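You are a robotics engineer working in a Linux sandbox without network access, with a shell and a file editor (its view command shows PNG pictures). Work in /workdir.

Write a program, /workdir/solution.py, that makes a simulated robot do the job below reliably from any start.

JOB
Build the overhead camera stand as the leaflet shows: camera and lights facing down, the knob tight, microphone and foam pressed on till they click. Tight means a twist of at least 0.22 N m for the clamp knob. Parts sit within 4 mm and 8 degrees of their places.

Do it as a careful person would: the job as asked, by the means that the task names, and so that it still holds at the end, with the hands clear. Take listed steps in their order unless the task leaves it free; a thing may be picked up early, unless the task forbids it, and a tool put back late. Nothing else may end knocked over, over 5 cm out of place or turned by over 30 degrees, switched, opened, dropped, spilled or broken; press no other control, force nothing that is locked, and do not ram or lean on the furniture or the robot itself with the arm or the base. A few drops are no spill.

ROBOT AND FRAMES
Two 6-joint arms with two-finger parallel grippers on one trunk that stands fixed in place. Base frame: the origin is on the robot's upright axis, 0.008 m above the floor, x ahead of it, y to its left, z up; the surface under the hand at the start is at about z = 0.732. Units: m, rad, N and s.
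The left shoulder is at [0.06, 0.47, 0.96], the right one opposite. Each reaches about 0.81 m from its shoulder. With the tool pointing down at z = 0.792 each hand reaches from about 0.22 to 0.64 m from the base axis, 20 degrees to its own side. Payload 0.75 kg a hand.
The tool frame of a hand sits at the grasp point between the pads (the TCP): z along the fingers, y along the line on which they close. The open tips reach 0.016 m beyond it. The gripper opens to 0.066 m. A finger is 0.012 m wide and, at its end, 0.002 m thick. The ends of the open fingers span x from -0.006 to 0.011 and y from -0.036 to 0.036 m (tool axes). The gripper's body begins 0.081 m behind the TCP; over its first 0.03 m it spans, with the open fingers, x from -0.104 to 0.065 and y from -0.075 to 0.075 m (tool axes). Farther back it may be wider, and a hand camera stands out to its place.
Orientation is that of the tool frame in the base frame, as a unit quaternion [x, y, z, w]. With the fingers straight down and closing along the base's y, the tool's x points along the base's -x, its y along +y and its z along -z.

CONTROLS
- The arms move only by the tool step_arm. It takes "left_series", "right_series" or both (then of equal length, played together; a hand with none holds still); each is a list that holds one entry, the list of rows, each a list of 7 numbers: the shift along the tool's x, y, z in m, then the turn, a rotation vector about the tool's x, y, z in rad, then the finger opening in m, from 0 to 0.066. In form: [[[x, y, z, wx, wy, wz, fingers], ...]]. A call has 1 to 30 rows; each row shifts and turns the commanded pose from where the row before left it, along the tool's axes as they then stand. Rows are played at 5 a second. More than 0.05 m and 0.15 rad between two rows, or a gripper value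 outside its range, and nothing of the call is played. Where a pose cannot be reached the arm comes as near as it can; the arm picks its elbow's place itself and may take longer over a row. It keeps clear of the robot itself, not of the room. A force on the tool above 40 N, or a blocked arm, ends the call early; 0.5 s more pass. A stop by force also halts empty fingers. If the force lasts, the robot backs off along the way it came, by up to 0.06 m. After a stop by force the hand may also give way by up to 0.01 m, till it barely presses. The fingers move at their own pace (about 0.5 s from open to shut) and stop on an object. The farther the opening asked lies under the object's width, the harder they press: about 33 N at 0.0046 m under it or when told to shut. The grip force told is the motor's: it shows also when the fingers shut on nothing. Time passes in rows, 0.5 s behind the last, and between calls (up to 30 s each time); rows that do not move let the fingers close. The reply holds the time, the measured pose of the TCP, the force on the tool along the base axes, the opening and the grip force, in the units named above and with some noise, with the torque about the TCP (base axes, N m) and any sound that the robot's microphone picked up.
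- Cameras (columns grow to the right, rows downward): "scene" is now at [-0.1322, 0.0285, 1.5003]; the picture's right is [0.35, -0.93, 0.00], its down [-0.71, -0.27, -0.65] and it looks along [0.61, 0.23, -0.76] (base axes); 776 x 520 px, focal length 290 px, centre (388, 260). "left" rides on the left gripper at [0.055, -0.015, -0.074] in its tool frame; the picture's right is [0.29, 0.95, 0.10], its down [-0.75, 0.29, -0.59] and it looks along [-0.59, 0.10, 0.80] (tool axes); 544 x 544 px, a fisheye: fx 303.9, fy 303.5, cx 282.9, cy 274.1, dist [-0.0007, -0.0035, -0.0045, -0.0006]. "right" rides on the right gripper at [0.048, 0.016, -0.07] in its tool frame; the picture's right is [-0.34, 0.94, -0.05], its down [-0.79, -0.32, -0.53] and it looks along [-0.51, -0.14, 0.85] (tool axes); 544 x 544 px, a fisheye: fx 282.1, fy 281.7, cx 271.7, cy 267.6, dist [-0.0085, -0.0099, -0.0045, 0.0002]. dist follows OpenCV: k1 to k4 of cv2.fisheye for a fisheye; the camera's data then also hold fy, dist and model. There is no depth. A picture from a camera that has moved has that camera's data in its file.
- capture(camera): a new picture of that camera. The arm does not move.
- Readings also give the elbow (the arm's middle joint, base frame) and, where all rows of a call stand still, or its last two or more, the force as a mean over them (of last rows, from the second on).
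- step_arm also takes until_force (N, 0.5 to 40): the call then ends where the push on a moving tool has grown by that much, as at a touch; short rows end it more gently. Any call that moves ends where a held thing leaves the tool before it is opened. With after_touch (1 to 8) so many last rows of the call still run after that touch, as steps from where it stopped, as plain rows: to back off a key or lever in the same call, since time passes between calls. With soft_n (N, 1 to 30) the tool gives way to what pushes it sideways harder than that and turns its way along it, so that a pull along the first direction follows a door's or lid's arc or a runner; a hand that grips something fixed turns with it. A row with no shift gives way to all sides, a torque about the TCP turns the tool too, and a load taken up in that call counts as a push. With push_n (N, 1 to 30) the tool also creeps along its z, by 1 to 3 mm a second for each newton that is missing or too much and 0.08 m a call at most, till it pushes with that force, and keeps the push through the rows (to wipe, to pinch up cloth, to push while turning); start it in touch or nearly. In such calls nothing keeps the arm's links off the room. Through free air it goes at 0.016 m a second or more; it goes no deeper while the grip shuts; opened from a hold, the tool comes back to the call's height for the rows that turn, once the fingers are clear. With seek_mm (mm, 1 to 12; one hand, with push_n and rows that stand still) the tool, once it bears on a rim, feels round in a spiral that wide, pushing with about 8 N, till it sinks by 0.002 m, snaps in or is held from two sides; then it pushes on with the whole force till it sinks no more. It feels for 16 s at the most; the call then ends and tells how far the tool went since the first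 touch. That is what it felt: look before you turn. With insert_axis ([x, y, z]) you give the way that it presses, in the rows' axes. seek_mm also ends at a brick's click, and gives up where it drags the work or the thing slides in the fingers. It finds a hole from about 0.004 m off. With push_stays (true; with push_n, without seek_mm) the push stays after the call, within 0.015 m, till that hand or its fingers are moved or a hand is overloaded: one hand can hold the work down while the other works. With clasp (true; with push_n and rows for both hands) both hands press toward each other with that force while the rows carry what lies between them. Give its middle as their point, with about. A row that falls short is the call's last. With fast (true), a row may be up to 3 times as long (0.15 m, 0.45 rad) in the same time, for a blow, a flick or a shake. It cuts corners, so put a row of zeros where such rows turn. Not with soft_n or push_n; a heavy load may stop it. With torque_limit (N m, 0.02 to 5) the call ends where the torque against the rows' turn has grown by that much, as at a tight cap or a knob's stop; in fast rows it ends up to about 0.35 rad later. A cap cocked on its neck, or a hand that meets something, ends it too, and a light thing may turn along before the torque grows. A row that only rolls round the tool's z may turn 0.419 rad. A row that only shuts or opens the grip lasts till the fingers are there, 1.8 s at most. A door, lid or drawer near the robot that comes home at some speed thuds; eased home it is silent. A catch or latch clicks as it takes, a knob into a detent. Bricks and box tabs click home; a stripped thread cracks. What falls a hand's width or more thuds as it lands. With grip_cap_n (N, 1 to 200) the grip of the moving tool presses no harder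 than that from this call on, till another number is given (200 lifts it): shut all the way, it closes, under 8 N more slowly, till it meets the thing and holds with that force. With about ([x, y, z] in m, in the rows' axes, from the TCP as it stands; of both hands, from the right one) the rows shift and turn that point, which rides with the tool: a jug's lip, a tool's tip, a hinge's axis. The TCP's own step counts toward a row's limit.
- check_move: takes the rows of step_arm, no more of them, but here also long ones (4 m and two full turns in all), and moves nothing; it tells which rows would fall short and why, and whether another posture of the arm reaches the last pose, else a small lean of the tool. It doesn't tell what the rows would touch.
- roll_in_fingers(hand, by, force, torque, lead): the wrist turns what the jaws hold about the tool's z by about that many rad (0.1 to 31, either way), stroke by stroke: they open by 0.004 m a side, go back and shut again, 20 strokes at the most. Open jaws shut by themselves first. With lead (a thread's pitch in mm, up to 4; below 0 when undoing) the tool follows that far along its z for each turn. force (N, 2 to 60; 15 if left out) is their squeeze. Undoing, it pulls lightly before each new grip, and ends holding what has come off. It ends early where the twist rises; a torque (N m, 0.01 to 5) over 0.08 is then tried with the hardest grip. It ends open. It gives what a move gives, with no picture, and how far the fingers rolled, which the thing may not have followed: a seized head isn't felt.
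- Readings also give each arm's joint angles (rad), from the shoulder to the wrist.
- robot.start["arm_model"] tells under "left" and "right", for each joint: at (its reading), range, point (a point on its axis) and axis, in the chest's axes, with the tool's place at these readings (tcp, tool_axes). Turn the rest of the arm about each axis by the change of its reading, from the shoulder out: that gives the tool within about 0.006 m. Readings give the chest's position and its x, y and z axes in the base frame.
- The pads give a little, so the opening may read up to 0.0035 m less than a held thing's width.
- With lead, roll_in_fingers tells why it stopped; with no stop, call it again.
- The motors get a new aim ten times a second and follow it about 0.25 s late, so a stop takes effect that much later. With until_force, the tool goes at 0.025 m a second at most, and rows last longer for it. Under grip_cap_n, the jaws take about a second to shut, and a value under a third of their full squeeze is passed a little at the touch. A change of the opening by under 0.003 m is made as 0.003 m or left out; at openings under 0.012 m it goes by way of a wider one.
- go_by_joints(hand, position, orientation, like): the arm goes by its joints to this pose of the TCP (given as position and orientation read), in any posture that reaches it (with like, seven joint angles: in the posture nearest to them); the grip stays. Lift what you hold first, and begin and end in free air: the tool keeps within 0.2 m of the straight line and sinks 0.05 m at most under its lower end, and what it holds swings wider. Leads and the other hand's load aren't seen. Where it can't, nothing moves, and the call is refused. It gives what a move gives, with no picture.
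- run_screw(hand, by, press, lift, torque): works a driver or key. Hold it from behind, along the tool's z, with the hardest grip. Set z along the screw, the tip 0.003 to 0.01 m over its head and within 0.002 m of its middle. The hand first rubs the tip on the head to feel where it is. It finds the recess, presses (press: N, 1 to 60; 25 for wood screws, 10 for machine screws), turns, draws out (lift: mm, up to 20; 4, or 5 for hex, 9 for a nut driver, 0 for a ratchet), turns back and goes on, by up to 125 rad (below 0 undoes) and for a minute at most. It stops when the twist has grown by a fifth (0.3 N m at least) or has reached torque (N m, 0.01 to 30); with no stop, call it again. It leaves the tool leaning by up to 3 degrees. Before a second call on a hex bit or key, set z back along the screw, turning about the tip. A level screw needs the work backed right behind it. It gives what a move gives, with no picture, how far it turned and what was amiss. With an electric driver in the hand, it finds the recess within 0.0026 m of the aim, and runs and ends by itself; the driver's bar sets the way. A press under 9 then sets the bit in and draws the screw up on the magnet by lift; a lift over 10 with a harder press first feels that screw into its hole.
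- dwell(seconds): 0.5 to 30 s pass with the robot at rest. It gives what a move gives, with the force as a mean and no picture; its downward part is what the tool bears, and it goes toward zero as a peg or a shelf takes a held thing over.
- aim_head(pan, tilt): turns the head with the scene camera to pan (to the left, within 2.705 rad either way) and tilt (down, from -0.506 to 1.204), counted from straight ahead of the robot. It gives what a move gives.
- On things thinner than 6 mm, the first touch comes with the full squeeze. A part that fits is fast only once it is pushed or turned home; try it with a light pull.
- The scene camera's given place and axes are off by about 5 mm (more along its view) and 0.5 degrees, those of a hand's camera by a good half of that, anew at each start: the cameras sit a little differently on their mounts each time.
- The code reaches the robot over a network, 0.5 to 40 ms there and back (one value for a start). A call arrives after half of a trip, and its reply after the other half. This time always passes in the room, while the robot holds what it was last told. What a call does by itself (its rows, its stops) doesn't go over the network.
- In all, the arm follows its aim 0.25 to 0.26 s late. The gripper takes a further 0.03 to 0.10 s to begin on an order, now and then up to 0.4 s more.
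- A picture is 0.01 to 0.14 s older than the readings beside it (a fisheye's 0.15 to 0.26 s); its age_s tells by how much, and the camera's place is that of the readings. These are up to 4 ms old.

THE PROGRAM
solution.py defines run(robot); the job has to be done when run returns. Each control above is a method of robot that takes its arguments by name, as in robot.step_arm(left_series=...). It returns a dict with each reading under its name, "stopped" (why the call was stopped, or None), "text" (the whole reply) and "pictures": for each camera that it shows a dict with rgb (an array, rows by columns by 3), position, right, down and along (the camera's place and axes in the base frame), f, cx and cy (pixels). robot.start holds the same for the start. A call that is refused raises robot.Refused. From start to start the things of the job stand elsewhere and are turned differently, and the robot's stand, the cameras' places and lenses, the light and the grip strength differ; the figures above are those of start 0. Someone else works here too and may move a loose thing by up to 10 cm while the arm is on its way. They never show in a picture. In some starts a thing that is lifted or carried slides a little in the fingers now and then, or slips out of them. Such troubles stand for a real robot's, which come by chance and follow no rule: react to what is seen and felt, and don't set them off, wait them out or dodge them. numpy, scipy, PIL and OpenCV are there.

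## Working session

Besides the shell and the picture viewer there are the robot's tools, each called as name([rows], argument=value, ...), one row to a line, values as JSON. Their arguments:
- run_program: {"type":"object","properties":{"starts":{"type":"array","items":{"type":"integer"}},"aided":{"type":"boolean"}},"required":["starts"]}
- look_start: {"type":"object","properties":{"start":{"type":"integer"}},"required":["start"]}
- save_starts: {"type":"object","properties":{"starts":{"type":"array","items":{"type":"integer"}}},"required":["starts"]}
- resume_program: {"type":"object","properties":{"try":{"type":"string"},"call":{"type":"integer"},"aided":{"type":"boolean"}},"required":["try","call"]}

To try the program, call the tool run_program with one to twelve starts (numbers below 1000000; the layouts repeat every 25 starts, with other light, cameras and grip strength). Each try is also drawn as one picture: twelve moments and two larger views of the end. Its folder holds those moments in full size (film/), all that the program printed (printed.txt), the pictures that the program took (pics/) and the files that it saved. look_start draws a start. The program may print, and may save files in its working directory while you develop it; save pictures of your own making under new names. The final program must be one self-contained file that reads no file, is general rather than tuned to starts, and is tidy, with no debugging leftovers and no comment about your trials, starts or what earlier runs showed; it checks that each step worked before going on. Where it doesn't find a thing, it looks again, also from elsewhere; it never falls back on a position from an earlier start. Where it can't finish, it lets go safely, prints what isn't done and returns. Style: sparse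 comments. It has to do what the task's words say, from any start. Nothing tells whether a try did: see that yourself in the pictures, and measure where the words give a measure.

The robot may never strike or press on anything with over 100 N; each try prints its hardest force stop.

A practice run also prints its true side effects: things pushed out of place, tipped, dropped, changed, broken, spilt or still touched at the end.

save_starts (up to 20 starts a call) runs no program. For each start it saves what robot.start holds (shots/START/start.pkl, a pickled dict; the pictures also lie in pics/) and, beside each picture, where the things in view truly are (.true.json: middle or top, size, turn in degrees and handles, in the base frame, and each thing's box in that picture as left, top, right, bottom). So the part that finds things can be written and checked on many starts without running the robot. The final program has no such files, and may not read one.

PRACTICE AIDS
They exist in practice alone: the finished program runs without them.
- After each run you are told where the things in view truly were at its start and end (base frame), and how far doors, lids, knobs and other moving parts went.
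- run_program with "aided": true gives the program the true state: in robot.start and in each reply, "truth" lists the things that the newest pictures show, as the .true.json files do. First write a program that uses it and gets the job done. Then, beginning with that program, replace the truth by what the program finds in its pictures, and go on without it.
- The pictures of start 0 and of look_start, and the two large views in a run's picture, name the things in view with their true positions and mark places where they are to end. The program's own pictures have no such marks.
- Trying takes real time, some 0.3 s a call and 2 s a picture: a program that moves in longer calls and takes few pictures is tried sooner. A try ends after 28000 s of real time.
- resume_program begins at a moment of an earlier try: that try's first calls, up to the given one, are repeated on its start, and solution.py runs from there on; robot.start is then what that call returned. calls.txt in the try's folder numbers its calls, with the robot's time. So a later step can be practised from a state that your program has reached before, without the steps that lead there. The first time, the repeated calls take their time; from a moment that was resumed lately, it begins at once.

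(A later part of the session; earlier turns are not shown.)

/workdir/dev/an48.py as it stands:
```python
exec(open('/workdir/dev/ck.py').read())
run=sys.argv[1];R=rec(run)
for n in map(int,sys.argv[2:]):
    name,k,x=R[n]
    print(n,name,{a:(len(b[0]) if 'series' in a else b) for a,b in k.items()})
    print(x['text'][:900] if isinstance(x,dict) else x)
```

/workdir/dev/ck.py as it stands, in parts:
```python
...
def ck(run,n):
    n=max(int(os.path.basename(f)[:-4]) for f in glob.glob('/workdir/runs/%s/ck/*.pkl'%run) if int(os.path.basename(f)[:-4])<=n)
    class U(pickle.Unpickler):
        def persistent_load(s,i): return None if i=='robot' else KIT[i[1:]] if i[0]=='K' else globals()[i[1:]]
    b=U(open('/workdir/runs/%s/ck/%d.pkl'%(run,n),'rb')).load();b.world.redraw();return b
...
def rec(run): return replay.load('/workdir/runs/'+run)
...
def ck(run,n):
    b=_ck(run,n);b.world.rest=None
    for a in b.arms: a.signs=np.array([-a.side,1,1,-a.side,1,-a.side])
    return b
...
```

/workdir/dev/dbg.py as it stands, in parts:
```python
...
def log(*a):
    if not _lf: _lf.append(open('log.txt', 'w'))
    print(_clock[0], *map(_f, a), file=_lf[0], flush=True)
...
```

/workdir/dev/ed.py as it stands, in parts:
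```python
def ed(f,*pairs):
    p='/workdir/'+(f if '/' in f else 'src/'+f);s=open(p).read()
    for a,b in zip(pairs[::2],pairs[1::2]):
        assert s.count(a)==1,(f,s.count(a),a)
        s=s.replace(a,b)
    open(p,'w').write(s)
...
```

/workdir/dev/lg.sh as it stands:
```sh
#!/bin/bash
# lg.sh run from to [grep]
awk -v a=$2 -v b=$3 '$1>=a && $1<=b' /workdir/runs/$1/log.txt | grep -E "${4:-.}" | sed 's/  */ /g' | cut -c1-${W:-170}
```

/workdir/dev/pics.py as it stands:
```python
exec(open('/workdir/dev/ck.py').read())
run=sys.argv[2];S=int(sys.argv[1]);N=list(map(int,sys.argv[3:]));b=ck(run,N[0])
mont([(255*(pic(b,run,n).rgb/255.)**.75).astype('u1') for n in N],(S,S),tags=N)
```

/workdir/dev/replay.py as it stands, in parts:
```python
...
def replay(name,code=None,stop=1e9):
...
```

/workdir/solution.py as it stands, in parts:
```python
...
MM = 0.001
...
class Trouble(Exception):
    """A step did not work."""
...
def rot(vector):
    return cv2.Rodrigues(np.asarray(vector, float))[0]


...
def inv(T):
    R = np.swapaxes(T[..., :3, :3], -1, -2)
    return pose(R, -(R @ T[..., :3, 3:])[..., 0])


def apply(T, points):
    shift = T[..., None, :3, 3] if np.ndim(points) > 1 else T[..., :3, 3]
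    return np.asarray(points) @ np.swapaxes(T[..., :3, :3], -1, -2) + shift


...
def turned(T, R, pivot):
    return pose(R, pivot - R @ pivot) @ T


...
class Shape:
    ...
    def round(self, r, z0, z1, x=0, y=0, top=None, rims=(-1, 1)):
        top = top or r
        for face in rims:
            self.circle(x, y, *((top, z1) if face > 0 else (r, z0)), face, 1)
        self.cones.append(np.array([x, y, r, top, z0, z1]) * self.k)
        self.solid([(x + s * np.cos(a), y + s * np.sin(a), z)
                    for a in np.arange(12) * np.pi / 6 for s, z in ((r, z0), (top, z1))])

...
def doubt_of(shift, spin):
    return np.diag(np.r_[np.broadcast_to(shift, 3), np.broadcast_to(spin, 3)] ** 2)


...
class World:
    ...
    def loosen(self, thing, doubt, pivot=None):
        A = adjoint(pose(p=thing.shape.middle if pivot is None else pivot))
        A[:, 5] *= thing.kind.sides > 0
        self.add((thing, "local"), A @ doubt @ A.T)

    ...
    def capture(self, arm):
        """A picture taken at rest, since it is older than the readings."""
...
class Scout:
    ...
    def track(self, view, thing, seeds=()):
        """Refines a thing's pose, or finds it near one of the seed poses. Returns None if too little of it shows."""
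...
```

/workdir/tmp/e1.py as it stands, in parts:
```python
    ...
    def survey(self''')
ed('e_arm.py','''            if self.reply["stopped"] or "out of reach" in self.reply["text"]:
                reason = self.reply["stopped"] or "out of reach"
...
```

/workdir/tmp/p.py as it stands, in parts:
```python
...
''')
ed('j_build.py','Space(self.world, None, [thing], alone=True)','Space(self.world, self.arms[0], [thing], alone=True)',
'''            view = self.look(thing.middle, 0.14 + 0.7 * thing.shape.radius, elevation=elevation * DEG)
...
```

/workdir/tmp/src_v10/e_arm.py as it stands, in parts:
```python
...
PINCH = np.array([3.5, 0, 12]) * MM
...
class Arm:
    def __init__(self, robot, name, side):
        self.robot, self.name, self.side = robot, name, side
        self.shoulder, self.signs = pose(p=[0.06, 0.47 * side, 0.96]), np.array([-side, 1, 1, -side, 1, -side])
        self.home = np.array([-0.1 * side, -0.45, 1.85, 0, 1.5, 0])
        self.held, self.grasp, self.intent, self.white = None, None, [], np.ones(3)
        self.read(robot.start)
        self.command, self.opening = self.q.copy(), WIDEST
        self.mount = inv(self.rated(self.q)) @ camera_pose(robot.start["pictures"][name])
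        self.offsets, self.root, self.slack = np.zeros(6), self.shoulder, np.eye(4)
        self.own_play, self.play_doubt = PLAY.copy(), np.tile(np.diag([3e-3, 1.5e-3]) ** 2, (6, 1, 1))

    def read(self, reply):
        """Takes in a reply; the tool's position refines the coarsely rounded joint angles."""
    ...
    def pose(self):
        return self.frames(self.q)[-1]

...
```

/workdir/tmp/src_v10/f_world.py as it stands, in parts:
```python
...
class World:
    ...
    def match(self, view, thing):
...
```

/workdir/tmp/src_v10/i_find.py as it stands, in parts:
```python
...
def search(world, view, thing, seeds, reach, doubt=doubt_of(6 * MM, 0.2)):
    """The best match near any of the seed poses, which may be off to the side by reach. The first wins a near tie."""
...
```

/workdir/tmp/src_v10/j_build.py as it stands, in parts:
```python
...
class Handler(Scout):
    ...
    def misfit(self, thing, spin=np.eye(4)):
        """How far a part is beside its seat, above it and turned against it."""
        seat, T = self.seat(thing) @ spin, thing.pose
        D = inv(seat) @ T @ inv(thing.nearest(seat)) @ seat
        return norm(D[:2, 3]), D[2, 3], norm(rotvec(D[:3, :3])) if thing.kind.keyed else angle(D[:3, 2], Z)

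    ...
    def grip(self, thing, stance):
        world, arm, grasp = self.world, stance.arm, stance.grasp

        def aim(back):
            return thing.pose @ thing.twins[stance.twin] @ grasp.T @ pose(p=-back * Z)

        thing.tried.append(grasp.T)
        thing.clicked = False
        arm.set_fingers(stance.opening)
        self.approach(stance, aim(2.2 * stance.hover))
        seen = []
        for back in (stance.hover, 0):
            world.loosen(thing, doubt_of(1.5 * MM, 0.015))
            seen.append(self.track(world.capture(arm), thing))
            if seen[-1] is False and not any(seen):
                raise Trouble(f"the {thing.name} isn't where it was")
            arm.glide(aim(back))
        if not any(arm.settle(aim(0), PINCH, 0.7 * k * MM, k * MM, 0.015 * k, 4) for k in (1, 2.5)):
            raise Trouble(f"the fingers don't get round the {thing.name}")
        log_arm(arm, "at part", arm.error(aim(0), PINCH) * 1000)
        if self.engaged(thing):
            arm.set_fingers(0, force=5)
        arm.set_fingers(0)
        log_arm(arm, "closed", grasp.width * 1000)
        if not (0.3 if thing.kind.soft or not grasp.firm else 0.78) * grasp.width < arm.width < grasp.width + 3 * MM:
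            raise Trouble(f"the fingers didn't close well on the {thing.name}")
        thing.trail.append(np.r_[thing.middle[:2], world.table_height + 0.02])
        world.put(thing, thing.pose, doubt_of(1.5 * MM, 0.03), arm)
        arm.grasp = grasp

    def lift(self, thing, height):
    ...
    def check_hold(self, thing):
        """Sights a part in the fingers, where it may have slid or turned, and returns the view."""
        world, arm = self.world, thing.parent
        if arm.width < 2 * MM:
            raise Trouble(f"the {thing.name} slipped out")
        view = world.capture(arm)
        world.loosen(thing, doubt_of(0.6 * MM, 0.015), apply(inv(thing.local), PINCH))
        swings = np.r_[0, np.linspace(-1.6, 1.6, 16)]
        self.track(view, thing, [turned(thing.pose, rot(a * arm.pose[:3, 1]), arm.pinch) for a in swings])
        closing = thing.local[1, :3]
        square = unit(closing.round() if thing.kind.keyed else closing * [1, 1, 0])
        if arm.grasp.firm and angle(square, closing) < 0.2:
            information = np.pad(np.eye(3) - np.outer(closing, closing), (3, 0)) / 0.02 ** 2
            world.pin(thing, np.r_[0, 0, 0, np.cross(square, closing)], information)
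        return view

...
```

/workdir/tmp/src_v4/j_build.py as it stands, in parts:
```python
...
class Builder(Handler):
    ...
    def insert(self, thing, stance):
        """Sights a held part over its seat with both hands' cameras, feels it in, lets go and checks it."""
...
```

```bash
cd /workdir && python3 dev/pics.py 330 043_start161 152 157 164 165 177 198 504 516; python3 dev/an48.py 043_start161 153 154 155 505 506 507 508 509 510 | cut -c1-420; W=190 dev/lg.sh 043_start161 554 625 "plan|TROUBLE|misfit|=====|EVENT|entered|closed"
```

```text
153 step_arm {'left_series': 30}
time_s: 292.4
left_position: [0.517, 0.098, 0.8785]
left_orientation: [0.821, 0.444, 0.348, 0.092]
left_wrist_force: [0.8, -1.9, -2.8]
left_ft_torque: [0.0, -0.03, 0.05]
left_width: 0.0191
left_grip_force: 31.6
left_joint angles: [0.89, 0.724, 0.0, 1.251, -0.819, 0.981, -0.85]
left_elbow: [0.213, 0.2812, 1.145]
right_position: [0.3258, -0.4421, 1.1145]
right_orientation: [-0.049, 0.991, 0.004, 0.123]
right_wrist_force: [-1.0, -0.5, -1.1]
right_ft_torque: [0.04, -0.03, 0.01]
right_width: 0.0659
right_grip_force: 0.0
right_joint angles: [0.108, -0.45, 0.0, 1.847, -0.005, 1.499, 0.009]
right_elbow: [-0.0171, -0.4781, 1.2559]
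left joints allow a turn about the tool's z of: [2.094, -3.84]
chest position: [-0.0, 0.0001, 0.96]
chest axes: [[1.0, 0.0, 0.0], [0.0, 1.0, 0.0], [0.0, 0.0, 1.0]]
head pan, tilt: [0.0, 0.901]
154 step_arm {'left_series': 18}
time_s: 296.6
left_position: [0.4592, -0.0073, 0.9426]
left_orientation: [0.929, -0.047, 0.366, 0.027]
left_wrist_force: [1.5, 0.3, -2.4]
left_ft_torque: [-0.03, -0.11, 0.0]
left_width: 0.0113
left_grip_force: 31.0
left_joint angles: [1.051, 0.695, 0.0, 1.091, -0.716, 0.981, -1.897]
left_elbow: [0.1779, 0.2638, 1.153]
right_position: [0.3258, -0.4421, 1.1145]
right_orientation: [-0.049, 0.991, 0.004, 0.123]
right_wrist_force: [0.0, 0.4, -1.1]
right_ft_torque: [0.03, -0.02, 0.03]
right_width: 0.0659
right_grip_force: 0.1
right_joint angles: [0.108, -0.45, 0.0, 1.847, -0.005, 1.499, 0.009]
right_elbow: [-0.0171, -0.4781, 1.2559]
left joints allow a turn about the tool's z of: [1.047, -4.887]
chest position: [-0.0, 0.0001, 0.96]
chest axes: [[1.0, 0.0, 0.0], [0.0, 1.0, 0.0], [0.0, 0.0, 1.0]]
head pan, tilt: [0.0, 0.901]
155 go_by_joints {'hand': 'left', 'position': [0.46039850113371755, -0.008727861341870771, 0.9620029017877479], 'like': [1.0516130594128852, 0.6681336811933486, 0.0, 1.0841599603140286, -0.7242357743451752, 0.9822215700676892, -1.8938020902376682], 'orientation': [0.9244727848039614, -0.04272608385039528, 0.3769042587501619, 0.0383109860432817]}
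time_s: 297.4
left_position: [0.4593, -0.0067, 0.943]
left_orientation: [0.929, -0.046, 0.366, 0.025]
left_wrist_force: [1.3, -2.6, -0.8]
left_ft_torque: [0.06, 0.1, 0.0]
left_width: 0.0113
left_grip_force: 31.1
left_joint angles: [1.051, 0.695, 0.0, 1.091, -0.719, 0.984, -1.895]
left_elbow: [0.1779, 0.2638, 1.153]
right_position: [0.3258, -0.4421, 1.1145]
right_orientation: [-0.049, 0.991, 0.004, 0.123]
right_wrist_force: [0.0, -0.7, -1.7]
right_ft_torque: [0.03, -0.03, 0.03]
right_width: 0.0659
right_grip_force: 0.0
right_joint angles: [0.108, -0.45, 0.0, 1.847, -0.005, 1.499, 0.009]
right_elbow: [-0.0171, -0.4781, 1.2559]
chest position: [-0.0, 0.0001, 0.96]
chest axes: [[1.0, 0.0, 0.0], [0.0, 1.0, 0.0], [0.0, 0.0, 1.0]]
head pan, tilt: [0.0, 0.901]
505 step_arm {'left_series': 3}
time_s: 658.6
left_position: [0.4576, -0.0147, 0.9165]
left_orientation: [0.927, -0.044, 0.37, 0.037]
left_wrist_force: [0.4, -1.2, -2.8]
left_ft_torque: [-0.01, 0.01, -0.01]
left_width: 0.0113
left_grip_force: 31.2
left_joint angles: [1.058, 0.731, 0.0, 1.117, -0.754, 0.922, -1.822]
left_elbow: [0.18, 0.2572, 1.1439]
right_position: [0.5026, -0.0869, 0.8534]
right_orientation: [-0.329, 0.817, 0.457, 0.123]
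right_wrist_force: [-1.8, -1.0, -0.2]
right_ft_torque: [0.03, -0.05, -0.03]
right_width: 0.0659
right_grip_force: 0.0
right_joint angles: [0.44, 0.808, 0.0, 1.326, 1.178, 1.028, -1.002]
right_elbow: [0.2931, -0.36, 1.1241]
left joints allow a turn about the tool's z of: [1.222, -4.887]
chest position: [-0.0, 0.0001, 0.96]
chest axes: [[1.0, 0.0, 0.0], [0.0, 1.0, 0.0], [0.0, 0.0, 1.0]]
head pan, tilt: [0.0, 0.901]
506 go_by_joints {'hand': 'left', 'position': [0.4619533468120081, -0.017715002977519462, 0.9391226843352067], 'like': [1.055453432739313, 0.7073160580368834, 0.0, 1.0976020270485423, -0.7569344300535197, 0.9227594910456548, -1.8239165069333705], 'orientation': [0.9222204485127552, -0.03749828946913497, 0.38134379336628155, 0.05177097539004427]}
time_s: 659.3
left_position: [0.4574, -0.015, 0.9165]
left_orientation: [0.927, -0.044, 0.369, 0.037]
left_wrist_force: [-2.2, 2.4, -2.0]
left_ft_torque: [-0.01, 0.02, 0.01]
left_width: 0.0113
left_grip_force: 30.8
left_joint angles: [1.059, 0.731, 0.0, 1.117, -0.754, 0.92, -1.822]
left_elbow: [0.1799, 0.257, 1.1431]
right_position: [0.5026, -0.0869, 0.8534]
right_orientation: [-0.329, 0.817, 0.457, 0.123]
right_wrist_force: [-2.0, -1.0, -0.2]
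right_ft_torque: [-0.01, -0.05, 0.01]
right_width: 0.0659
right_grip_force: 0.1
right_joint angles: [0.44, 0.808, 0.0, 1.326, 1.178, 1.028, -1.002]
right_elbow: [0.2931, -0.36, 1.1241]
chest position: [-0.0, 0.0001, 0.96]
chest axes: [[1.0, 0.0, 0.0], [0.0, 1.0, 0.0], [0.0, 0.0, 1.0]]
head pan, tilt: [0.0, 0.901]
507 step_arm {'left_series': 2, 'grip_cap_n': 200}
time_s: 660.3
left_position: [0.4575, -0.0151, 0.9165]
left_orientation: [0.927, -0.044, 0.369, 0.037]
left_wrist_force: [-0.6, 1.8, -1.2]
left_mean force: [-0.95, 1.41, -1.2]
left_ft_torque: [0.04, 0.01, 0.0]
left_width: 0.0211
left_grip_force: 0.1
left_joint angles: [1.059, 0.731, 0.0, 1.117, -0.754, 0.92, -1.822]
left_elbow: [0.1799, 0.257, 1.1431]
right_position: [0.5026, -0.0869, 0.8534]
right_orientation: [-0.329, 0.817, 0.457, 0.123]
right_wrist_force: [-2.3, -1.5, -0.4]
right_mean force: [-1.97, -0.52, -0.08]
right_ft_torque: [-0.04, -0.06, -0.02]
right_width: 0.0659
right_grip_force: 0.0
right_joint angles: [0.44, 0.808, 0.0, 1.326, 1.178, 1.028, -1.002]
right_elbow: [0.2931, -0.36, 1.1241]
left joints allow a turn about the tool's z of: [1.222, -4.887]
chest position: [-0.0, 0.0001, 0.96]
chest axes: [[1.0, 0.0, 0.0], [0.0, 1.0, 0.0], [0.0, 0.0, 1.0]]
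head pan, tilt: [0.0, 0.90
508 step_arm {'left_series': 5}
time_s: 661.9
left_position: [0.4421, -0.0124, 0.9369]
left_orientation: [0.927, -0.04, 0.37, 0.039]
left_wrist_force: [2.4, -3.7, -1.0]
left_ft_torque: [0.0, 0.04, -0.05]
left_width: 0.0211
left_grip_force: 0.1
left_joint angles: [1.082, 0.67, 0.0, 1.159, -0.754, 0.948, -1.808]
left_elbow: [0.169, 0.2639, 1.1579]
right_position: [0.5026, -0.0869, 0.8534]
right_orientation: [-0.329, 0.817, 0.457, 0.123]
right_wrist_force: [-2.1, -1.2, 0.2]
right_ft_torque: [-0.01, -0.03, -0.03]
right_width: 0.0659
right_grip_force: 0.1
right_joint angles: [0.44, 0.808, 0.0, 1.326, 1.178, 1.028, -1.002]
right_elbow: [0.2931, -0.36, 1.1241]
left joints allow a turn about the tool's z of: [1.222, -4.712]
chest position: [-0.0, 0.0001, 0.96]
chest axes: [[1.0, 0.0, 0.0], [0.0, 1.0, 0.0], [0.0, 0.0, 1.0]]
head pan, tilt: [0.0, 0.901]
509 go_by_joints {'hand': 'right', 'position': [0.507482216029636, -0.08489045825879768, 0.8690485009325368], 'like': [0.440065193951585, 0.7850259837314467, 0.0, 1.317585265013411, 1.1777926024114396, 1.02540021514339, -1.002], 'orientation': [-0.3349446583268749, 0.8126719588824247, 0.45654408436208366, 0.1376367034568989]}
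time_s: 662.6
left_position: [0.4421, -0.0123, 0.9368]
left_orientation: [0.927, -0.04, 0.37, 0.039]
left_wrist_force: [2.2, -4.0, -0.9]
left_ft_torque: [-0.05, 0.05, -0.08]
left_width: 0.0211
left_grip_force: 0.1
left_joint angles: [1.082, 0.67, 0.0, 1.159, -0.754, 0.949, -1.808]
left_elbow: [0.169, 0.2639, 1.1579]
right_position: [0.5024, -0.0869, 0.8534]
right_orientation: [-0.329, 0.817, 0.457, 0.122]
right_wrist_force: [-0.6, -1.1, -0.6]
right_ft_torque: [0.03, -0.03, -0.06]
right_width: 0.0659
right_grip_force: 0.1
right_joint angles: [0.44, 0.808, 0.0, 1.326, 1.178, 1.028, -1.002]
right_elbow: [0.2931, -0.36, 1.1241]
chest position: [-0.0, 0.0001, 0.96]
chest axes: [[1.0, 0.0, 0.0], [0.0, 1.0, 0.0], [0.0, 0.0, 1.0]]
head pan, tilt: [0.0, 0.901]
510 step_arm {'right_series': 18}
time_s: 666.8
left_position: [0.4418, -0.0126, 0.9369]
left_orientation: [0.927, -0.041, 0.37, 0.039]
left_wrist_force: [2.1, -4.6, -0.3]
left_ft_torque: [-0.01, -0.01, -0.03]
left_width: 0.0211
left_grip_force: 0.1
left_joint angles: [1.082, 0.67, 0.0, 1.159, -0.754, 0.949, -1.808]
left_elbow: [0.169, 0.2639, 1.1579]
right_position: [0.3239, -0.4442, 1.1136]
right_orientation: [-0.048, 0.991, 0.005, 0.122]
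right_wrist_force: [2.5, -0.2, 1.6]
right_ft_torque: [0.01, 0.06, 0.03]
right_width: 0.0659
right_grip_force: 0.0
right_joint angles: [0.099, -0.456, 0.0, 1.854, -0.003, 1.499, 0.002]
right_elbow: [-0.0178, -0.4779, 1.256]
right joints allow a turn about the tool's z of: [2.967, -2.967]
chest position: [-0.0, 0.0001, 0.96]
chest axes: [[1.0, 0.0, 0.0], [0.0, 1.0, 0.0], [0.0, 0.0, 1.0]]
head pan, tilt: [0.0, 0.901]
562 misfit post 159.0 -3.4 64.9
562 plan post ((right [0.617 -0.045 0.759] lean 27 w 20 0.9) (right [0.461 -0.017 0.763] lean 37 w 20 1.4))
573 r closed 19.82 F [-4.0 -4.8 0.5] w 19.1 
576 in hand vs plan [0.5 0.2 1.4 1.3 -1.4 -1.6]
576 plan post ((right [0.461 -0.017 0.763] lean 37 w 20 1.4))
595 entered 0.2 49.6 0.2
605 entered 1.1 0.7 0.5
611 misfit post 0.4 -0.3 0.6
611 misfit post 0.4 -0.3 0.6
622 ===== yoke t 847 cpu 140
```

View /workdir/tmp/a.png

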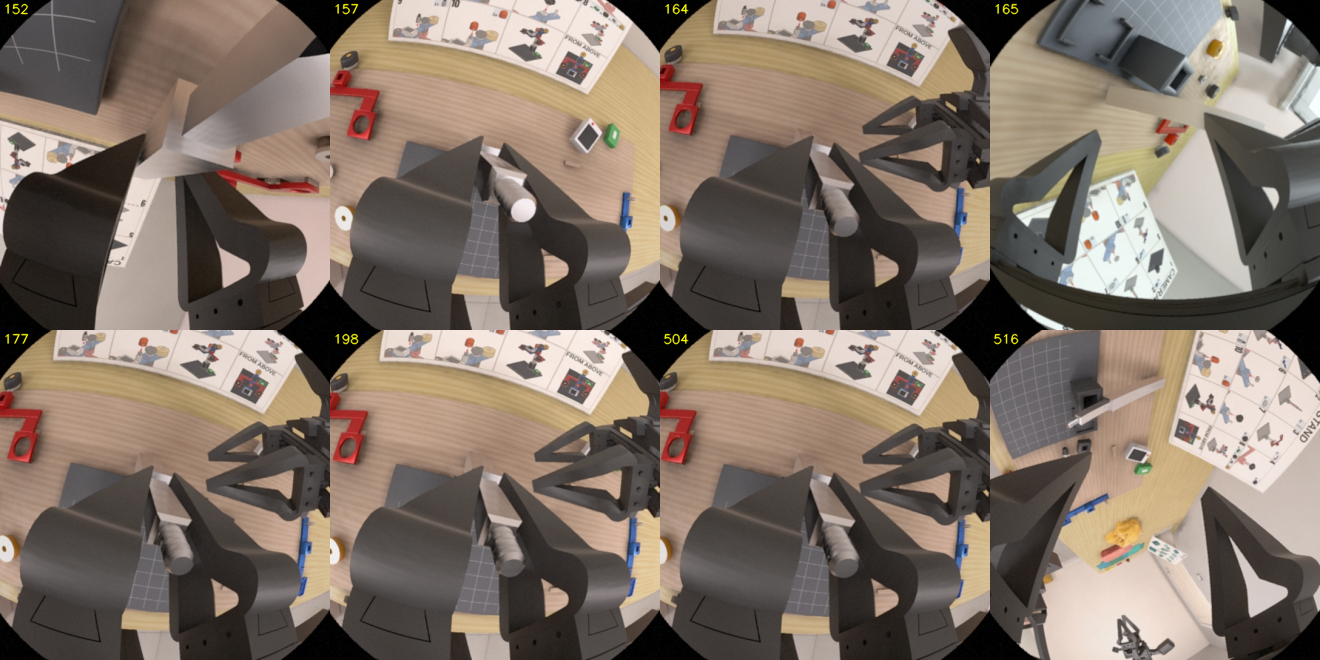

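```bash
cd /workdir && cat dev/ck.py; ls dev | tr '\n' ' '; grep -l "class Replay\|class Fake" dev/*.py
```

```text
exec(open('/workdir/dev/data.py').read())
sys.path.insert(0,'/workdir/dev');import replay
def ck(run,n):
    n=max(int(os.path.basename(f)[:-4]) for f in glob.glob('/workdir/runs/%s/ck/*.pkl'%run) if int(os.path.basename(f)[:-4])<=n)
    class U(pickle.Unpickler):
        def persistent_load(s,i): return None if i=='robot' else KIT[i[1:]] if i[0]=='K' else globals()[i[1:]]
    b=U(open('/workdir/runs/%s/ck/%d.pkl'%(run,n),'rb')).load();b.world.redraw();return b
@functools.lru_cache(4)
def rec(run): return replay.load('/workdir/runs/'+run)
def pic(b,run,n):
    R=rec(run);n=next(i for i in range(n,len(R)) if R[i][0]=='capture');c=R[n][1]['camera'];k=sum(isinstance(r,dict) and c in r['pictures'] for _,_,r in R[:n])
    f=sorted(glob.glob('/workdir/runs/%s/pics/*_%s.png'%(run,c)),key=lambda f:int(os.path.basename(f).split('_')[0]))[k];p=dict(R[n][2]['pictures'][c],rgb=cv2.imread(f)[...,::-1].copy())
    for a in b.arms:
        a.read(next(r for _,_,r in R[n::-1] if isinstance(r,dict) and a.name+'_joint angles' in r))
    class F:
        def capture(camera): return {'pictures':{c:p}}
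        def dwell(seconds): return b.arms[0].reply
    b.world.robot=F;v=b.world.capture(b.world.head if c=='scene' else b.arms[c=='right']);v.rgb=p['rgb'];return v
def overlay(b,v,things,size=500):
    im=cv2.resize((255*(v.rgb/255.)**.75).astype('u1'),None,fx=2,fy=2,interpolation=cv2.INTER_CUBIC)
    for t in things:
        if t.known:
            for u in v.edges(t.shape,b.world.expect(v,t)[0])[1]: cv2.circle(im,(int(u[0]*32+8),int(u[1]*32+8)),20,(0,255,0),-1,cv2.LINE_AA,4)
    return im
_ck=ck
def ck(run,n):
    b=_ck(run,n);b.world.rest=None
    for a in b.arms: a.signs=np.array([-a.side,1,1,-a.side,1,-a.side])
    return b
def mview(o):
    class C: q=None;white=o['white']
    rgb=cv2.imread(o['meta']['file'])[...,::-1].copy();v=View(dict(o['meta'],rgb=rgb),C);v.rgb=rgb;v.blockers=np.split(o['blockers'].astype(float),np.cumsum(o['sizes'])[:-1]);return v
def crop(v,uvs,size=370,pad=14):
    al=uvs[0];c=(al.min(0)+al.max(0))/2;r=np.ptp(al,axis=0).max()/2+pad;z=size/2/r
    im=cv2.warpAffine((255*(v.rgb/255.)**.7).astype('u1'),np.array([[z,0,size/2-z*c[0]],[0,z,size/2-z*c[1]]]),(size,size),flags=cv2.INTER_CUBIC)
    for uv,col in zip(uvs,((255,0,255),(0,255,255))):
        for u in (uv-c)*z+size/2: cv2.circle(im,(int(u[0]*16),int(u[1]*16)),12,col,-1,cv2.LINE_AA,4)
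    return im
def shape_of(name,scale,draw=None):
    m=Shape(scale,KIT[name].pitch);(draw or KIT[name].draw)(m);return m.finish()
def dumps(): return [dict(o,run=os.path.basename(f)[2:-4]) for f in sorted(glob.glob('/workdir/tmp/m_*.pkl')) for o in pickle.load(open(f,'rb'))]
_ck2=ck
def ck(run,n):
    b=_ck2(run,n)
    if not hasattr(b.world,'room'): b.world.board=b.board; b.world.room=[DECK]
    return b
__pycache__ an1.py an10.py an11.py an12.py an13.py an14.py an15.py an16.py an17.py an18.py an19.py an2.py an20.py an21.py an22.py an23.py an24.py an25.py an26.py an27.py an28.py an29.py an3.py an30.py an31.py an32.py an33.py an34.py an35.py an36.py an37.py an38.py an39.py an4.py an40.py an41.py an42.py an43.py an44.py an45.py an46.py an47.py an48.py an49.py an5.py an50.py an51.py an52.py an53.py an54.py an55.py an56.py an57.py an58.py an59.py an6.py an60.py an61.py an62.py an63.py an64.py an65.py an66.py an67.py an68.py an69.py an7.py an70.py an71.py an72.py an8.py an9.py ck.py data.py dbg.py dump.py e1.py e2.py e3.py e4.py e5.py e6.py e7.py e8.py e9.py ed.py ends.py exp1.py exp2.py fit0.py h25.sh haz25.py lg.sh lib.py main.py mem.sh mis.py models.py mont.py p25.sh pf.py pics.py plan25.py pr.sh r25.sh r57.sh replay.py resume.py route25.py sc.py sum.py u.py v0.py x0.py x1.py dev/data.py
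dev/replay.py
```

```bash
cd /workdir && cat dev/an46.py; python3 dev/an46.py '043*' 2>&1 | tail -20
```

```text
exec(open('/workdir/dev/ck.py').read())
for r in sorted(glob.glob('/workdir/runs/03[12]*')+glob.glob('/workdir/runs/02[01]*')):
    run=os.path.basename(r);R=rec(run)
    for n,(name,k,x) in enumerate(R):
        if isinstance(x,dict) and 'left the tool' in str(x.get('stopped')):
            h='left' if 'left_series' in k else 'right'
            g=next(i for i in range(n,0,-1) if isinstance(R[i][2],dict) and R[i][2].get(h+'_width',0)>0 and R[i][0]=='step_arm' and R[i][1].get(h+'_series',[[[0]]])[0][-1][-1]>0)+1
            prev=next(R[i][2] for i in range(n-1,0,-1) if isinstance(R[i][2],dict) and h+'_width' in R[i][2])
            thing=[l.split('=====')[1].split(' t ')[0] for l in open(r+'/log.txt') if '=====' in l and int(l.split()[0])<=n][-1]
            print(run,n,thing,h,'grip at',R[g][2][h+'_position'],'lost at',x[h+'_position'],'w %.4f -> %.4f -> %.4f'%(R[g][2][h+'_width'],prev[h+'_width'],x[h+'_width']),x.get('heard'),'rows',len(k[h+'_series'][0]),x['stopped'][11:18])
020_start1 100  post left grip at [0.4341, 0.0956, 0.7859] lost at [0.4347, 0.0955, 0.8083] w 0.0181 -> 0.0181 -> 0.0000 None rows 5 row 5 (
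020_start21 957  camera right grip at [0.5942, -0.1086, 0.7794] lost at [0.5929, -0.1103, 0.8007] w 0.0550 -> 0.0550 -> 0.0000 None rows 5 row 5 (
020_start3 1430  microphone right grip at [0.4489, -0.1816, 0.7664] lost at [0.4619, -0.0559, 1.0315] w 0.0157 -> 0.0158 -> 0.0000 thud rows 30 row 7 (
021_start60 333  boom right grip at [0.4645, -0.291, 0.7718] lost at [0.4589, -0.2957, 0.8382] w 0.0257 -> 0.0257 -> 0.0000 None rows 24 row 4 (
021_start63 998  second light left grip at [0.4129, 0.4509, 0.7536] lost at [0.4502, 0.408, 0.8178] w 0.0370 -> 0.0370 -> 0.0000 None rows 30 row 8 (
031_start82 344  boom right grip at [0.4701, -0.0557, 0.7712] lost at [0.4691, -0.056, 0.792] w 0.0257 -> 0.0257 -> 0.0000 None rows 5 row 5 (
031_start82 914  camera right grip at [0.5037, -0.2876, 0.7682] lost at [0.5011, -0.2223, 0.8287] w 0.0371 -> 0.0371 -> 0.0000 None rows 27 row 8 (
031_start90 289  boom right grip at [0.502, -0.3039, 0.78] lost at [0.5283, -0.2192, 0.8838] w 0.0272 -> 0.0272 -> 0.0000 None rows 27 row 6 (
031_start90 836  battery right grip at [0.3043, -0.1755, 0.7782] lost at [0.3538, -0.2484, 0.9167] w 0.0307 -> 0.0307 -> 0.0000 None rows 30 row 7 (
031_start92 121  post left grip at [0.4649, 0.1222, 0.7782] lost at [0.4661, 0.0992, 0.942] w 0.0185 -> 0.0185 -> 0.0000 None rows 26 row 15 
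031_start92 535  washer left grip at [0.5146, 0.2845, 0.7679] lost at [0.5111, 0.0615, 0.9866] w 0.0204 -> 0.0204 -> 0.0000 None rows 3 row 3 (
031_start92 1031  weight left grip at [0.4591, 0.2225, 0.7642] lost at [0.46, 0.2227, 0.7872] w 0.0357 -> 0.0357 -> 0.0000 None rows 5 row 5 (
032_start100 644  battery right grip at [0.4322, -0.1862, 0.7583] lost at [0.4207, -0.1558, 0.8551] w 0.0302 -> 0.0302 -> 0.0000 None rows 30 row 12 
032_start106 91  post left grip at [0.6435, 0.1033, 0.7846] lost at [0.6051, 0.0766, 0.9291] w 0.0185 -> 0.0181 -> 0.0000 None rows 19 row 6 (
032_start109 1177  first light right grip at [0.412, 0.161, 0.7948] lost at [0.4329, -0.0713, 1.0425] w 0.0342 -> 0.0194 -> 0.0000 None rows 9 row 1 (
032_start110 1162  foam right grip at [0.6247, -0.1823, 0.7777] lost at [0.6004, -0.1602, 0.9883] w 0.0144 -> 0.0144 -> 0.0000 None rows 30 row 15 
032_start119 1410  first light right grip at [0.4058, 0.1488, 0.7814] lost at [0.2961, 0.1496, 0.9388] w 0.0353 -> 0.0353 -> 0.0000 thud, thud rows 30 row 8 (
032_start120 122  post left grip at [0.6156, 0.0403, 0.7789] lost at [0.502, 0.0402, 0.9147] w 0.0200 -> 0.0190 -> 0.0000 thud rows 27 row 18 
032_start121 1073  second light left grip at [0.3086, 0.2429, 0.7761] lost at [0.2977, 0.233, 0.9432] w 0.0361 -> 0.0361 -> 0.0000 thud rows 16 row 9 (
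```

```bash
cd /workdir && cat dev/replay.py | head -40; cat > dev/an73.py <<'E'
exec(open('/workdir/dev/ck.py').read())
import re
for r in sorted(glob.glob('/workdir/runs/03[1-6]*')+glob.glob('/workdir/runs/043*')):
    run=os.path.basename(r)
    try: R=rec(run)
    except Exception as e: continue
    L=open(r+'/log.txt').read().splitlines()
    if int(L[0].split()[0])>100: continue
    cks=[(int(l.split()[0]),l.split('===== ')[1].split(' t ')[0]) for l in L if '=====' in l]
    def thing(n): return ([t for k,t in cks if k<=n] or ['-'])[-1]
    for h in ('left','right'):
        w0=None;held={}
        for n,(name,k,x) in enumerate(R):
            if not isinstance(x,dict): continue
            if name=='step_arm' and h+'_series' in k:
                if k[h+'_series'][0][-1][-1]>0: w0=None
                elif w0 is None and k.get('grip_cap_n')==200: w0=x[h+'_width'];rep=False
            if w0 and h+'_width' in x and not rep and abs(x[h+'_width']-w0)>0.002 and x[h+'_width']>0.002:
                print(run,n,thing(n),h,'width %.1f -> %.1f'%(w0*1000,x[h+'_width']*1000));rep=True
            held[n]=w0
        bad=[]
        for l,nx in zip(L,L[1:]):
            n=int(l.split()[0])
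            if held.get(n) and re.search(r'see \d+ %s %s track BAD'%(h[0],thing(n)),l) and 'rival BAD' in nx: bad.append((n,thing(n),l.split('BAD')[1].split()[0]))
        if bad: print('   ',run,h,'unseen',len(bad),bad[:6])
E
python3 dev/an73.py | cut -c1-250
```

```text
import os
os.environ['OPENBLAS_NUM_THREADS']='1'
import sys,pickle,glob,cv2,numpy as np,traceback
def load(d):
    out=[];f=open(d+'/rec.pkl','rb')
    while 1:
        try: out.append(pickle.load(f))
        except Exception: return out
class End(BaseException): pass
class Replay:
    class Refused(Exception): pass
    def __init__(s,d,stop=1e9,dirs=None):
        s.d=d;s.rec=load(d);s.i=0;s.stop=stop;s.pics={c:[f for x in dirs or [d] for f in sorted(glob.glob(x+'/pics/*_%s.png'%c),key=lambda f:int(os.path.basename(f).split('_')[0]))] for c in('left','right','scene')};s.start=s._next('start')
    def _next(s,name):
        if s.i>=min(len(s.rec),s.stop) or s.rec[s.i][0]!=name: raise End('call %d %s'%(s.i,name))
        _,k,r=s.rec[s.i];s.i+=1
        if isinstance(r,str): raise s.Refused(r)
        return dict(r,pictures={c:dict(p,rgb=cv2.imread(s.pics[c].pop(0))[...,::-1].copy()) for c,p in r['pictures'].items()})
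    def __getattr__(s,name): return lambda **k:s._next(name)
def replay(name,code=None,stop=1e9):
    d=sorted(glob.glob('/workdir/runs/'+name))[-1];os.makedirs('/workdir/runs/replay',exist_ok=True);os.chdir('/workdir/runs/replay')
    f=code or d+'/solution.py';G={};exec(compile(open(f).read(),f,'exec'),G);F={}
    try: G['run'](Replay(d,stop))
    except BaseException as e:
        print(repr(e))
        for fr,_ in traceback.walk_tb(e.__traceback__): F[fr.f_code.co_name]=fr.f_locals
    return G,F
031_start77 1473 foam right width 15.0 -> 20.2
031_start78 1449 foam right width 14.6 -> 20.1
031_start79 978 tighten left width 31.9 -> 29.6
031_start79 1423 foam right width 14.2 -> 20.3
031_start82 1257 foam left width 14.4 -> 19.9
031_start86 1372 foam right width 15.0 -> 22.0
031_start89 1354 foam right width 14.8 -> 20.4
031_start90 1328 foam right width 15.4 -> 21.4
031_start91 1226 foam left width 15.1 -> 20.2
    031_start92 left unseen 1 [(1089, 'weight', '0.98')]
031_start92 1442 foam right width 14.5 -> 20.4
031_start93 701 tighten left width 31.7 -> 29.3
031_start93 1198 foam left width 14.9 -> 20.0
    031_start93 left unseen 1 [(1203, 'foam', '0.26')]
031_start98 1484 foam right width 15.0 -> 21.0
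    031_start98 right unseen 2 [(912, 'battery', '0.40'), (917, 'battery', '0.36')]
031_start99 1158 foam right width 14.0 -> 20.9
032_start100 1090 foam right width 14.7 -> 20.2
032_start101 1518 foam right width 14.9 -> 18.9
032_start105 962 tighten left width 30.4 -> 28.1
032_start105 1536 foam right width 14.2 -> 19.8
032_start106 1166 tighten left width 30.7 -> 28.6
032_start106 2013 foam right width 13.7 -> 19.3
032_start108 771 tighten left width 32.7 -> 30.0
032_start108 1275 foam right width 15.2 -> 21.3
032_start109 1176 first light right width 34.2 -> 19.4
032_start110 1238 foam right width 14.1 -> 18.9
032_start113 1385 foam right width 15.1 -> 20.7
032_start120 1547 weight left width 36.5 -> 34.0
    032_start120 left unseen 1 [(121, 'post', '0.27')]
032_start120 1448 tighten right width 32.5 -> 30.2
032_start120 1976 foam right width 15.5 -> 20.3
    032_start120 right unseen 1 [(1909, 'microphone', '0.40')]
032_start122 775 tighten left width 31.9 -> 29.3
    032_start122 left unseen 2 [(109, 'post', '0.28'), (113, 'post', '0.19')]
032_start122 1280 foam right width 14.5 -> 20.0
034_start106 1613 foam right width 13.7 -> 19.5
035_start103 1593 foam right width 14.6 -> 20.5
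035_start107 1447 foam left width 14.6 -> 19.8
035_start109 1457 foam right width 14.1 -> 19.4
035_start113 870 tighten right width 32.6 -> 30.1
035_start113 1291 foam right width 15.1 -> 21.1
035_start119 1528 foam right width 14.8 -> 20.4
035_start124 1193 foam right width 14.7 -> 20.2
035_start89 1569 foam right width 14.8 -> 20.4
    035_start89 right unseen 1 [(1458, 'microphone', '0.38')]
035_start93 688 tighten left width 31.7 -> 29.3
    035_start93 left unseen 5 [(83, 'post', '0.35'), (88, 'post', '0.25'), (95, 'post', '0.29'), (109, 'post', '0.28'), (117, 'post', '0.35')]
035_start97 745 tighten left width 31.8 -> 29.2
035_start97 1224 foam right width 14.3 -> 20.1
    035_start97 right unseen 1 [(943, 'camera', '0.41')]
036_start125 1060 foam right width 15.0 -> 19.8
036_start126 1534 foam right width 14.3 -> 19.4
    036_start126 right unseen 2 [(275, 'spacer', '0.13'), (280, 'spacer', '0.19')]
036_start127 1349 foam right width 14.2 -> 20.6
036_start129 1276 foam right width 14.8 -> 20.3
036_start130 1845 foam right width 14.3 -> 19.2
036_start133 1530 foam right width 14.5 -> 21.7
    036_start135 left unseen 1 [(880, 'weight', '0.96')]
036_start135 86 post right width 20.3 -> 18.2
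036_start135 1192 foam right width 14.8 -> 19.0
036_start137 1178 foam left width 15.1 -> 19.1
036_start137 1119 foam right width 14.9 -> 21.4
036_start145 1638 foam right width 15.5 -> 20.8
    036_start145 right unseen 1 [(1577, 'microphone', '0.36')]
036_start146 671 tighten left width 31.3 -> 29.2
036_start148 1323 foam right width 15.1 -> 20.9
043_start150 720 tighten left width 32.2 -> 29.8
043_start150 1198 foam right width 14.6 -> 20.8
043_start152 1404 foam right width 14.4 -> 19.5
043_start155 1507 foam right width 13.9 -> 20.0
043_start156 1688 foam right width 13.8 -> 19.7
043_start158 1305 foam right width 15.5 -> 21.2
043_start161 154 post left width 19.1 -> 11.3
    043_start161 left unseen 45 [(157, 'post', '0.14'), (164, 'post', '0.18'), (177, 'post', '0.21'), (181, 'post', '0.24'), (194, 'post', '0.23'), (198, 'post', '0.22')]
043_start161 1815 foam right width 14.8 -> 21.1
043_start165 1311 foam right width 16.2 -> 21.6
043_start166 1133 foam left width 14.2 -> 19.7
043_start167 1380 foam right width 13.6 -> 20.2
    043_start168 left unseen 1 [(1111, 'second light', '0.30')]
043_start170 1699 foam right width 14.7 -> 20.6
043_start171 1339 foam left width 14.7 -> 20.1
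    043_start171 right unseen 1 [(1294, 'microphone', '0.41')]
```

```bash
cd /workdir && python3 - <<'E'
import sys; sys.path.insert(0,'dev')
from ed import *
ed('j_build.py','''        view = world.capture(arm)
        world.loosen(thing, doubt_of(0.6 * MM, 0.015), apply(inv(thing.local), PINCH))
        swings = np.r_[0, np.linspace(-1.6, 1.6, 16)]
        self.track(view, thing, [turned(thing.pose, rot(a * arm.pose[:3, 1]), arm.pinch) for a in swings])
''','''        view, slid = world.capture(arm), arm.width < 0.75 * arm.gripped
        world.loosen(thing, doubt_of(0.6 * MM, 0.015), apply(inv(thing.local), PINCH))
        slides, swings = np.arange(0, thing.shape.radius, 0.015) if slid else [0], np.r_[0, np.linspace(-1.6, 1.6, 16)]
        self.track(view, thing, [turned(thing.pose @ pose(p=-slide * Z), rot(a * arm.pose[:3, 1]), arm.pinch)
                                 for slide in slides for a in swings])
        if slid:
            arm.gripped, arm.grasp.firm = arm.width, False
            raise Trouble(f"the {thing.name} slid in the fingers")
''','        arm.grasp = grasp\n','        arm.grasp, arm.gripped = grasp, arm.width\n')
ed('e_arm.py','self.held, self.grasp, self.intent, self.white = None, None, [], np.ones(3)','self.held, self.grasp, self.gripped, self.intent, self.white = None, None, 0.0, [], np.ones(3)')
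E
./mk.sh dev/main.py; cat > dev/an74.py <<'E'
import sys; sys.path.insert(0,'/workdir/dev')
from replay import *
G,F=replay('043_start161','/workdir/solution.py',160)
print(open('/workdir/runs/replay/log.txt').read()[-900:])
b=F['run']['builder'];t=b.things['post']
print(t.pose.round(3), b.misfit(t), b.world.table_height)
E
time python3 dev/an74.py
```

```text
End('call 158 go_by_joints')
0.2 0.2 0.4 5.0 -8.4 -42.5]
137     see 109 l post dispute 0.01 ok 0.69 n223 s0 [0.7 -0.1 0.3 1.9 5.8 -3.4]
137   misfit post 179.1 -2.9 89.8
137 plan post ((left [0.577 0.119 0.760] lean 44 w 20 3.9) (left [0.461 -0.017 0.763] lean 45 w 20 2))
142     see 110 l post track ok 0.84 n154 s0 [-0.2 -0.3 0.3 -0.2 -3.7 2.7]
145     see 111 l post track ok 0.71 n143 s1 [0.3 -0.3 -0.2 -6.4 -10.9 5.5]
148    l at part [0.3 0.1 -0.1 0.6 4.4 -3.4] F [0.1 -0.9 -1.3] w 33.9 
149    l closed 19.84 F [0.500 -0.300 0.500] w 19.1 
152     see 112 l post track ok 0.77 n78 s0 [-0.4 0.0 -0.1 2.0 3.2 -3.6]
152    in hand vs plan [-1.1 -0.2 -0.5 -1.5 6.5 -3.2]
152 plan post ((left [0.461 -0.017 0.763] lean 44 w 20 2))
157     see 113 l post track BAD 0.14 n65 s2 [-1.3 0.0 -0.2 -4.3 -24.3 7.7]
157     see 114 l post rival ok 0.59 n57 s0 [0.6 7.4 -66.0 268.3 -12.3 21.3]
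157 TROUBLE the post slid in the fingers

[[-0.104  0.959 -0.264  0.502]
 [-0.995 -0.098  0.034 -0.017]
 [ 0.006  0.266  0.964  0.777]
 [ 0.     0.     0.     1.   ]] (np.float64(0.0410212807793046), np.float64(0.01478977646987878), np.float64(0.2736381049473246)) 0.7430841532798579
real	1m5.106s
user	1m4.858s
sys	0m0.188s
```

```bash
cd /workdir && cat > dev/final.py <<'E'
import glob,re,ast,sys,collections
src=''.join(open(f).read() for f in sorted(glob.glob('/workdir/src/[a-z]_*.py')))
lines=[l for l in src.splitlines() if not re.match(r'\s*log(_match|_view|_arm|_checkpoint)?\(',l)]
s='\n'.join(lines)+'\n'
tree=ast.parse(s)
assert not re.search(r'(?<![\w.])log\w*\(',s)
loads=collections.Counter();attrs=collections.Counter()
for n in ast.walk(tree):
    if isinstance(n,ast.Name) and isinstance(n.ctx,ast.Load): loads[n.id]+=1
    if isinstance(n,ast.Attribute) and isinstance(n.ctx,ast.Load): attrs[n.attr]+=1
for n in ast.walk(tree):
    if isinstance(n,(ast.FunctionDef,ast.ClassDef)) and not n.name.startswith('__') and not loads[n.name]+attrs[n.name]: print('unused def',n.name)
    if isinstance(n,ast.Attribute) and isinstance(n.ctx,ast.Store) and not attrs[n.attr]: print('unused attr',n.attr,n.lineno)
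    if isinstance(n,ast.FunctionDef):
        L={m.id for m in ast.walk(n) if isinstance(m,ast.Name) and isinstance(m.ctx,ast.Load)}
        S={m.id for m in ast.walk(n) if isinstance(m,ast.Name) and isinstance(m.ctx,ast.Store)}|{a.arg for a in n.args.args}
        for v in S-L-{'_','self'}: print('unused local',n.name,v)
for n in tree.body:
    if isinstance(n,ast.Assign):
        for m in ast.walk(n):
            if isinstance(m,ast.Name) and isinstance(m.ctx,ast.Store) and not loads[m.id]: print('unused const',m.id)
    if isinstance(n,(ast.Import,ast.ImportFrom)):
        for a in n.names:
            if not loads[a.asname or a.name]: print('unused import',a.name)
print(len(lines),'lines; longest',max(map(len,lines)),'; over 120:',sum(len(l)>120 for l in lines))
open(sys.argv[1] if len(sys.argv)>1 else '/workdir/tmp/final.py','w').write(s)
E
python3 dev/final.py; grep -n "self.robot" src/i_find.py src/j_build.py; grep -n "sight_fingers" src/*.py; echo '{"ck": "/workdir/runs/043_start161/ck/128.pkl"}' > tmp/resume.json
```

```text
unused local lookouts middle
unused local lookouts radius
2405 lines; longest 128 ; over 120: 25
src/i_find.py:99:        self.robot, self.arms = robot, [Arm(robot, "left", 1), Arm(robot, "right", -1)]
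src/f_world.py:233:    def sight_fingers(self, view):
src/i_find.py:272:        world.sight_fingers(world.capture(arm))
```

resume_program(try="043_start161", call=128)

```text
start 161: the program ran to its end; ended at 2061 s after 846 calls; force stops 0; side effects: none; picture: runs/045_start161/film.png
truly, at the start (base frame, m): stand base middle [0.403, -0.009, 0.785], turned -97.0 degrees; post middle [0.542, -0.04, 0.762], turned -67.0 degrees; lamp yoke middle [0.56, 0.24, 0.77], turned -94.0 degrees; spacer block middle [0.444, -0.149, 0.759], turned 159.0 degrees; boom middle [0.37, -0.388, 0.768], turned -89.0 degrees; washer middle [0.439, 0.216, 0.76], turned 61.0 degrees; counterweight middle [0.374, 0.169, 0.761], turned -130.0 degrees; camera middle [0.566, -0.228, 0.766], turned -35.0 degrees; puck light middle [0.649, 0.248, 0.762], turned 64.0 degrees; puck light middle [0.446, 0.311, 0.766], turned 141.0 degrees; spare battery middle [0.59, -0.319, 0.761], turned -26.0 degrees; clamp knob middle [0.297, 0.14, 0.757], turned -86.0 degrees; microphone middle [0.404, -0.151, 0.761], turned 83.0 degrees; foam windshield middle [0.265, -0.135, 0.756], turned -93.0 degrees; camera stand board middle [0.46, -0.022, 0.752], turned -94.0 degrees
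truly, at the end (base frame, m): stand base middle [0.403, -0.009, 0.785], turned -97.0 degrees; post middle [0.463, -0.017, 0.874], turned -7.0 degrees; lamp yoke middle [0.422, -0.012, 0.922], turned -97.0 degrees; spacer block middle [0.463, -0.017, 0.942], turned 83.0 degrees; boom middle [0.436, -0.013, 0.964], turned -97.0 degrees; washer middle [0.448, -0.201, 0.753], turned 142.0 degrees; counterweight middle [0.374, 0.169, 0.761], turned -129.0 degrees; camera middle [0.567, -0.228, 0.766], turned -35.0 degrees; puck light middle [0.65, 0.248, 0.762], turned 63.0 degrees; puck light middle [0.446, 0.311, 0.766], turned 141.0 degrees; spare battery middle [0.59, -0.319, 0.761], turned -26.0 degrees; clamp knob middle [0.297, 0.14, 0.757], turned -86.0 degrees; microphone middle [0.402, -0.151, 0.761], turned 169.0 degrees; foam windshield middle [0.265, -0.135, 0.756], turned -93.0 degrees
Stopped: the washer isn't mounted: the fingers don't get round the washer.
Not done: washer, knob, battery, weight, camera, first light, second light, microphone, foam.
```

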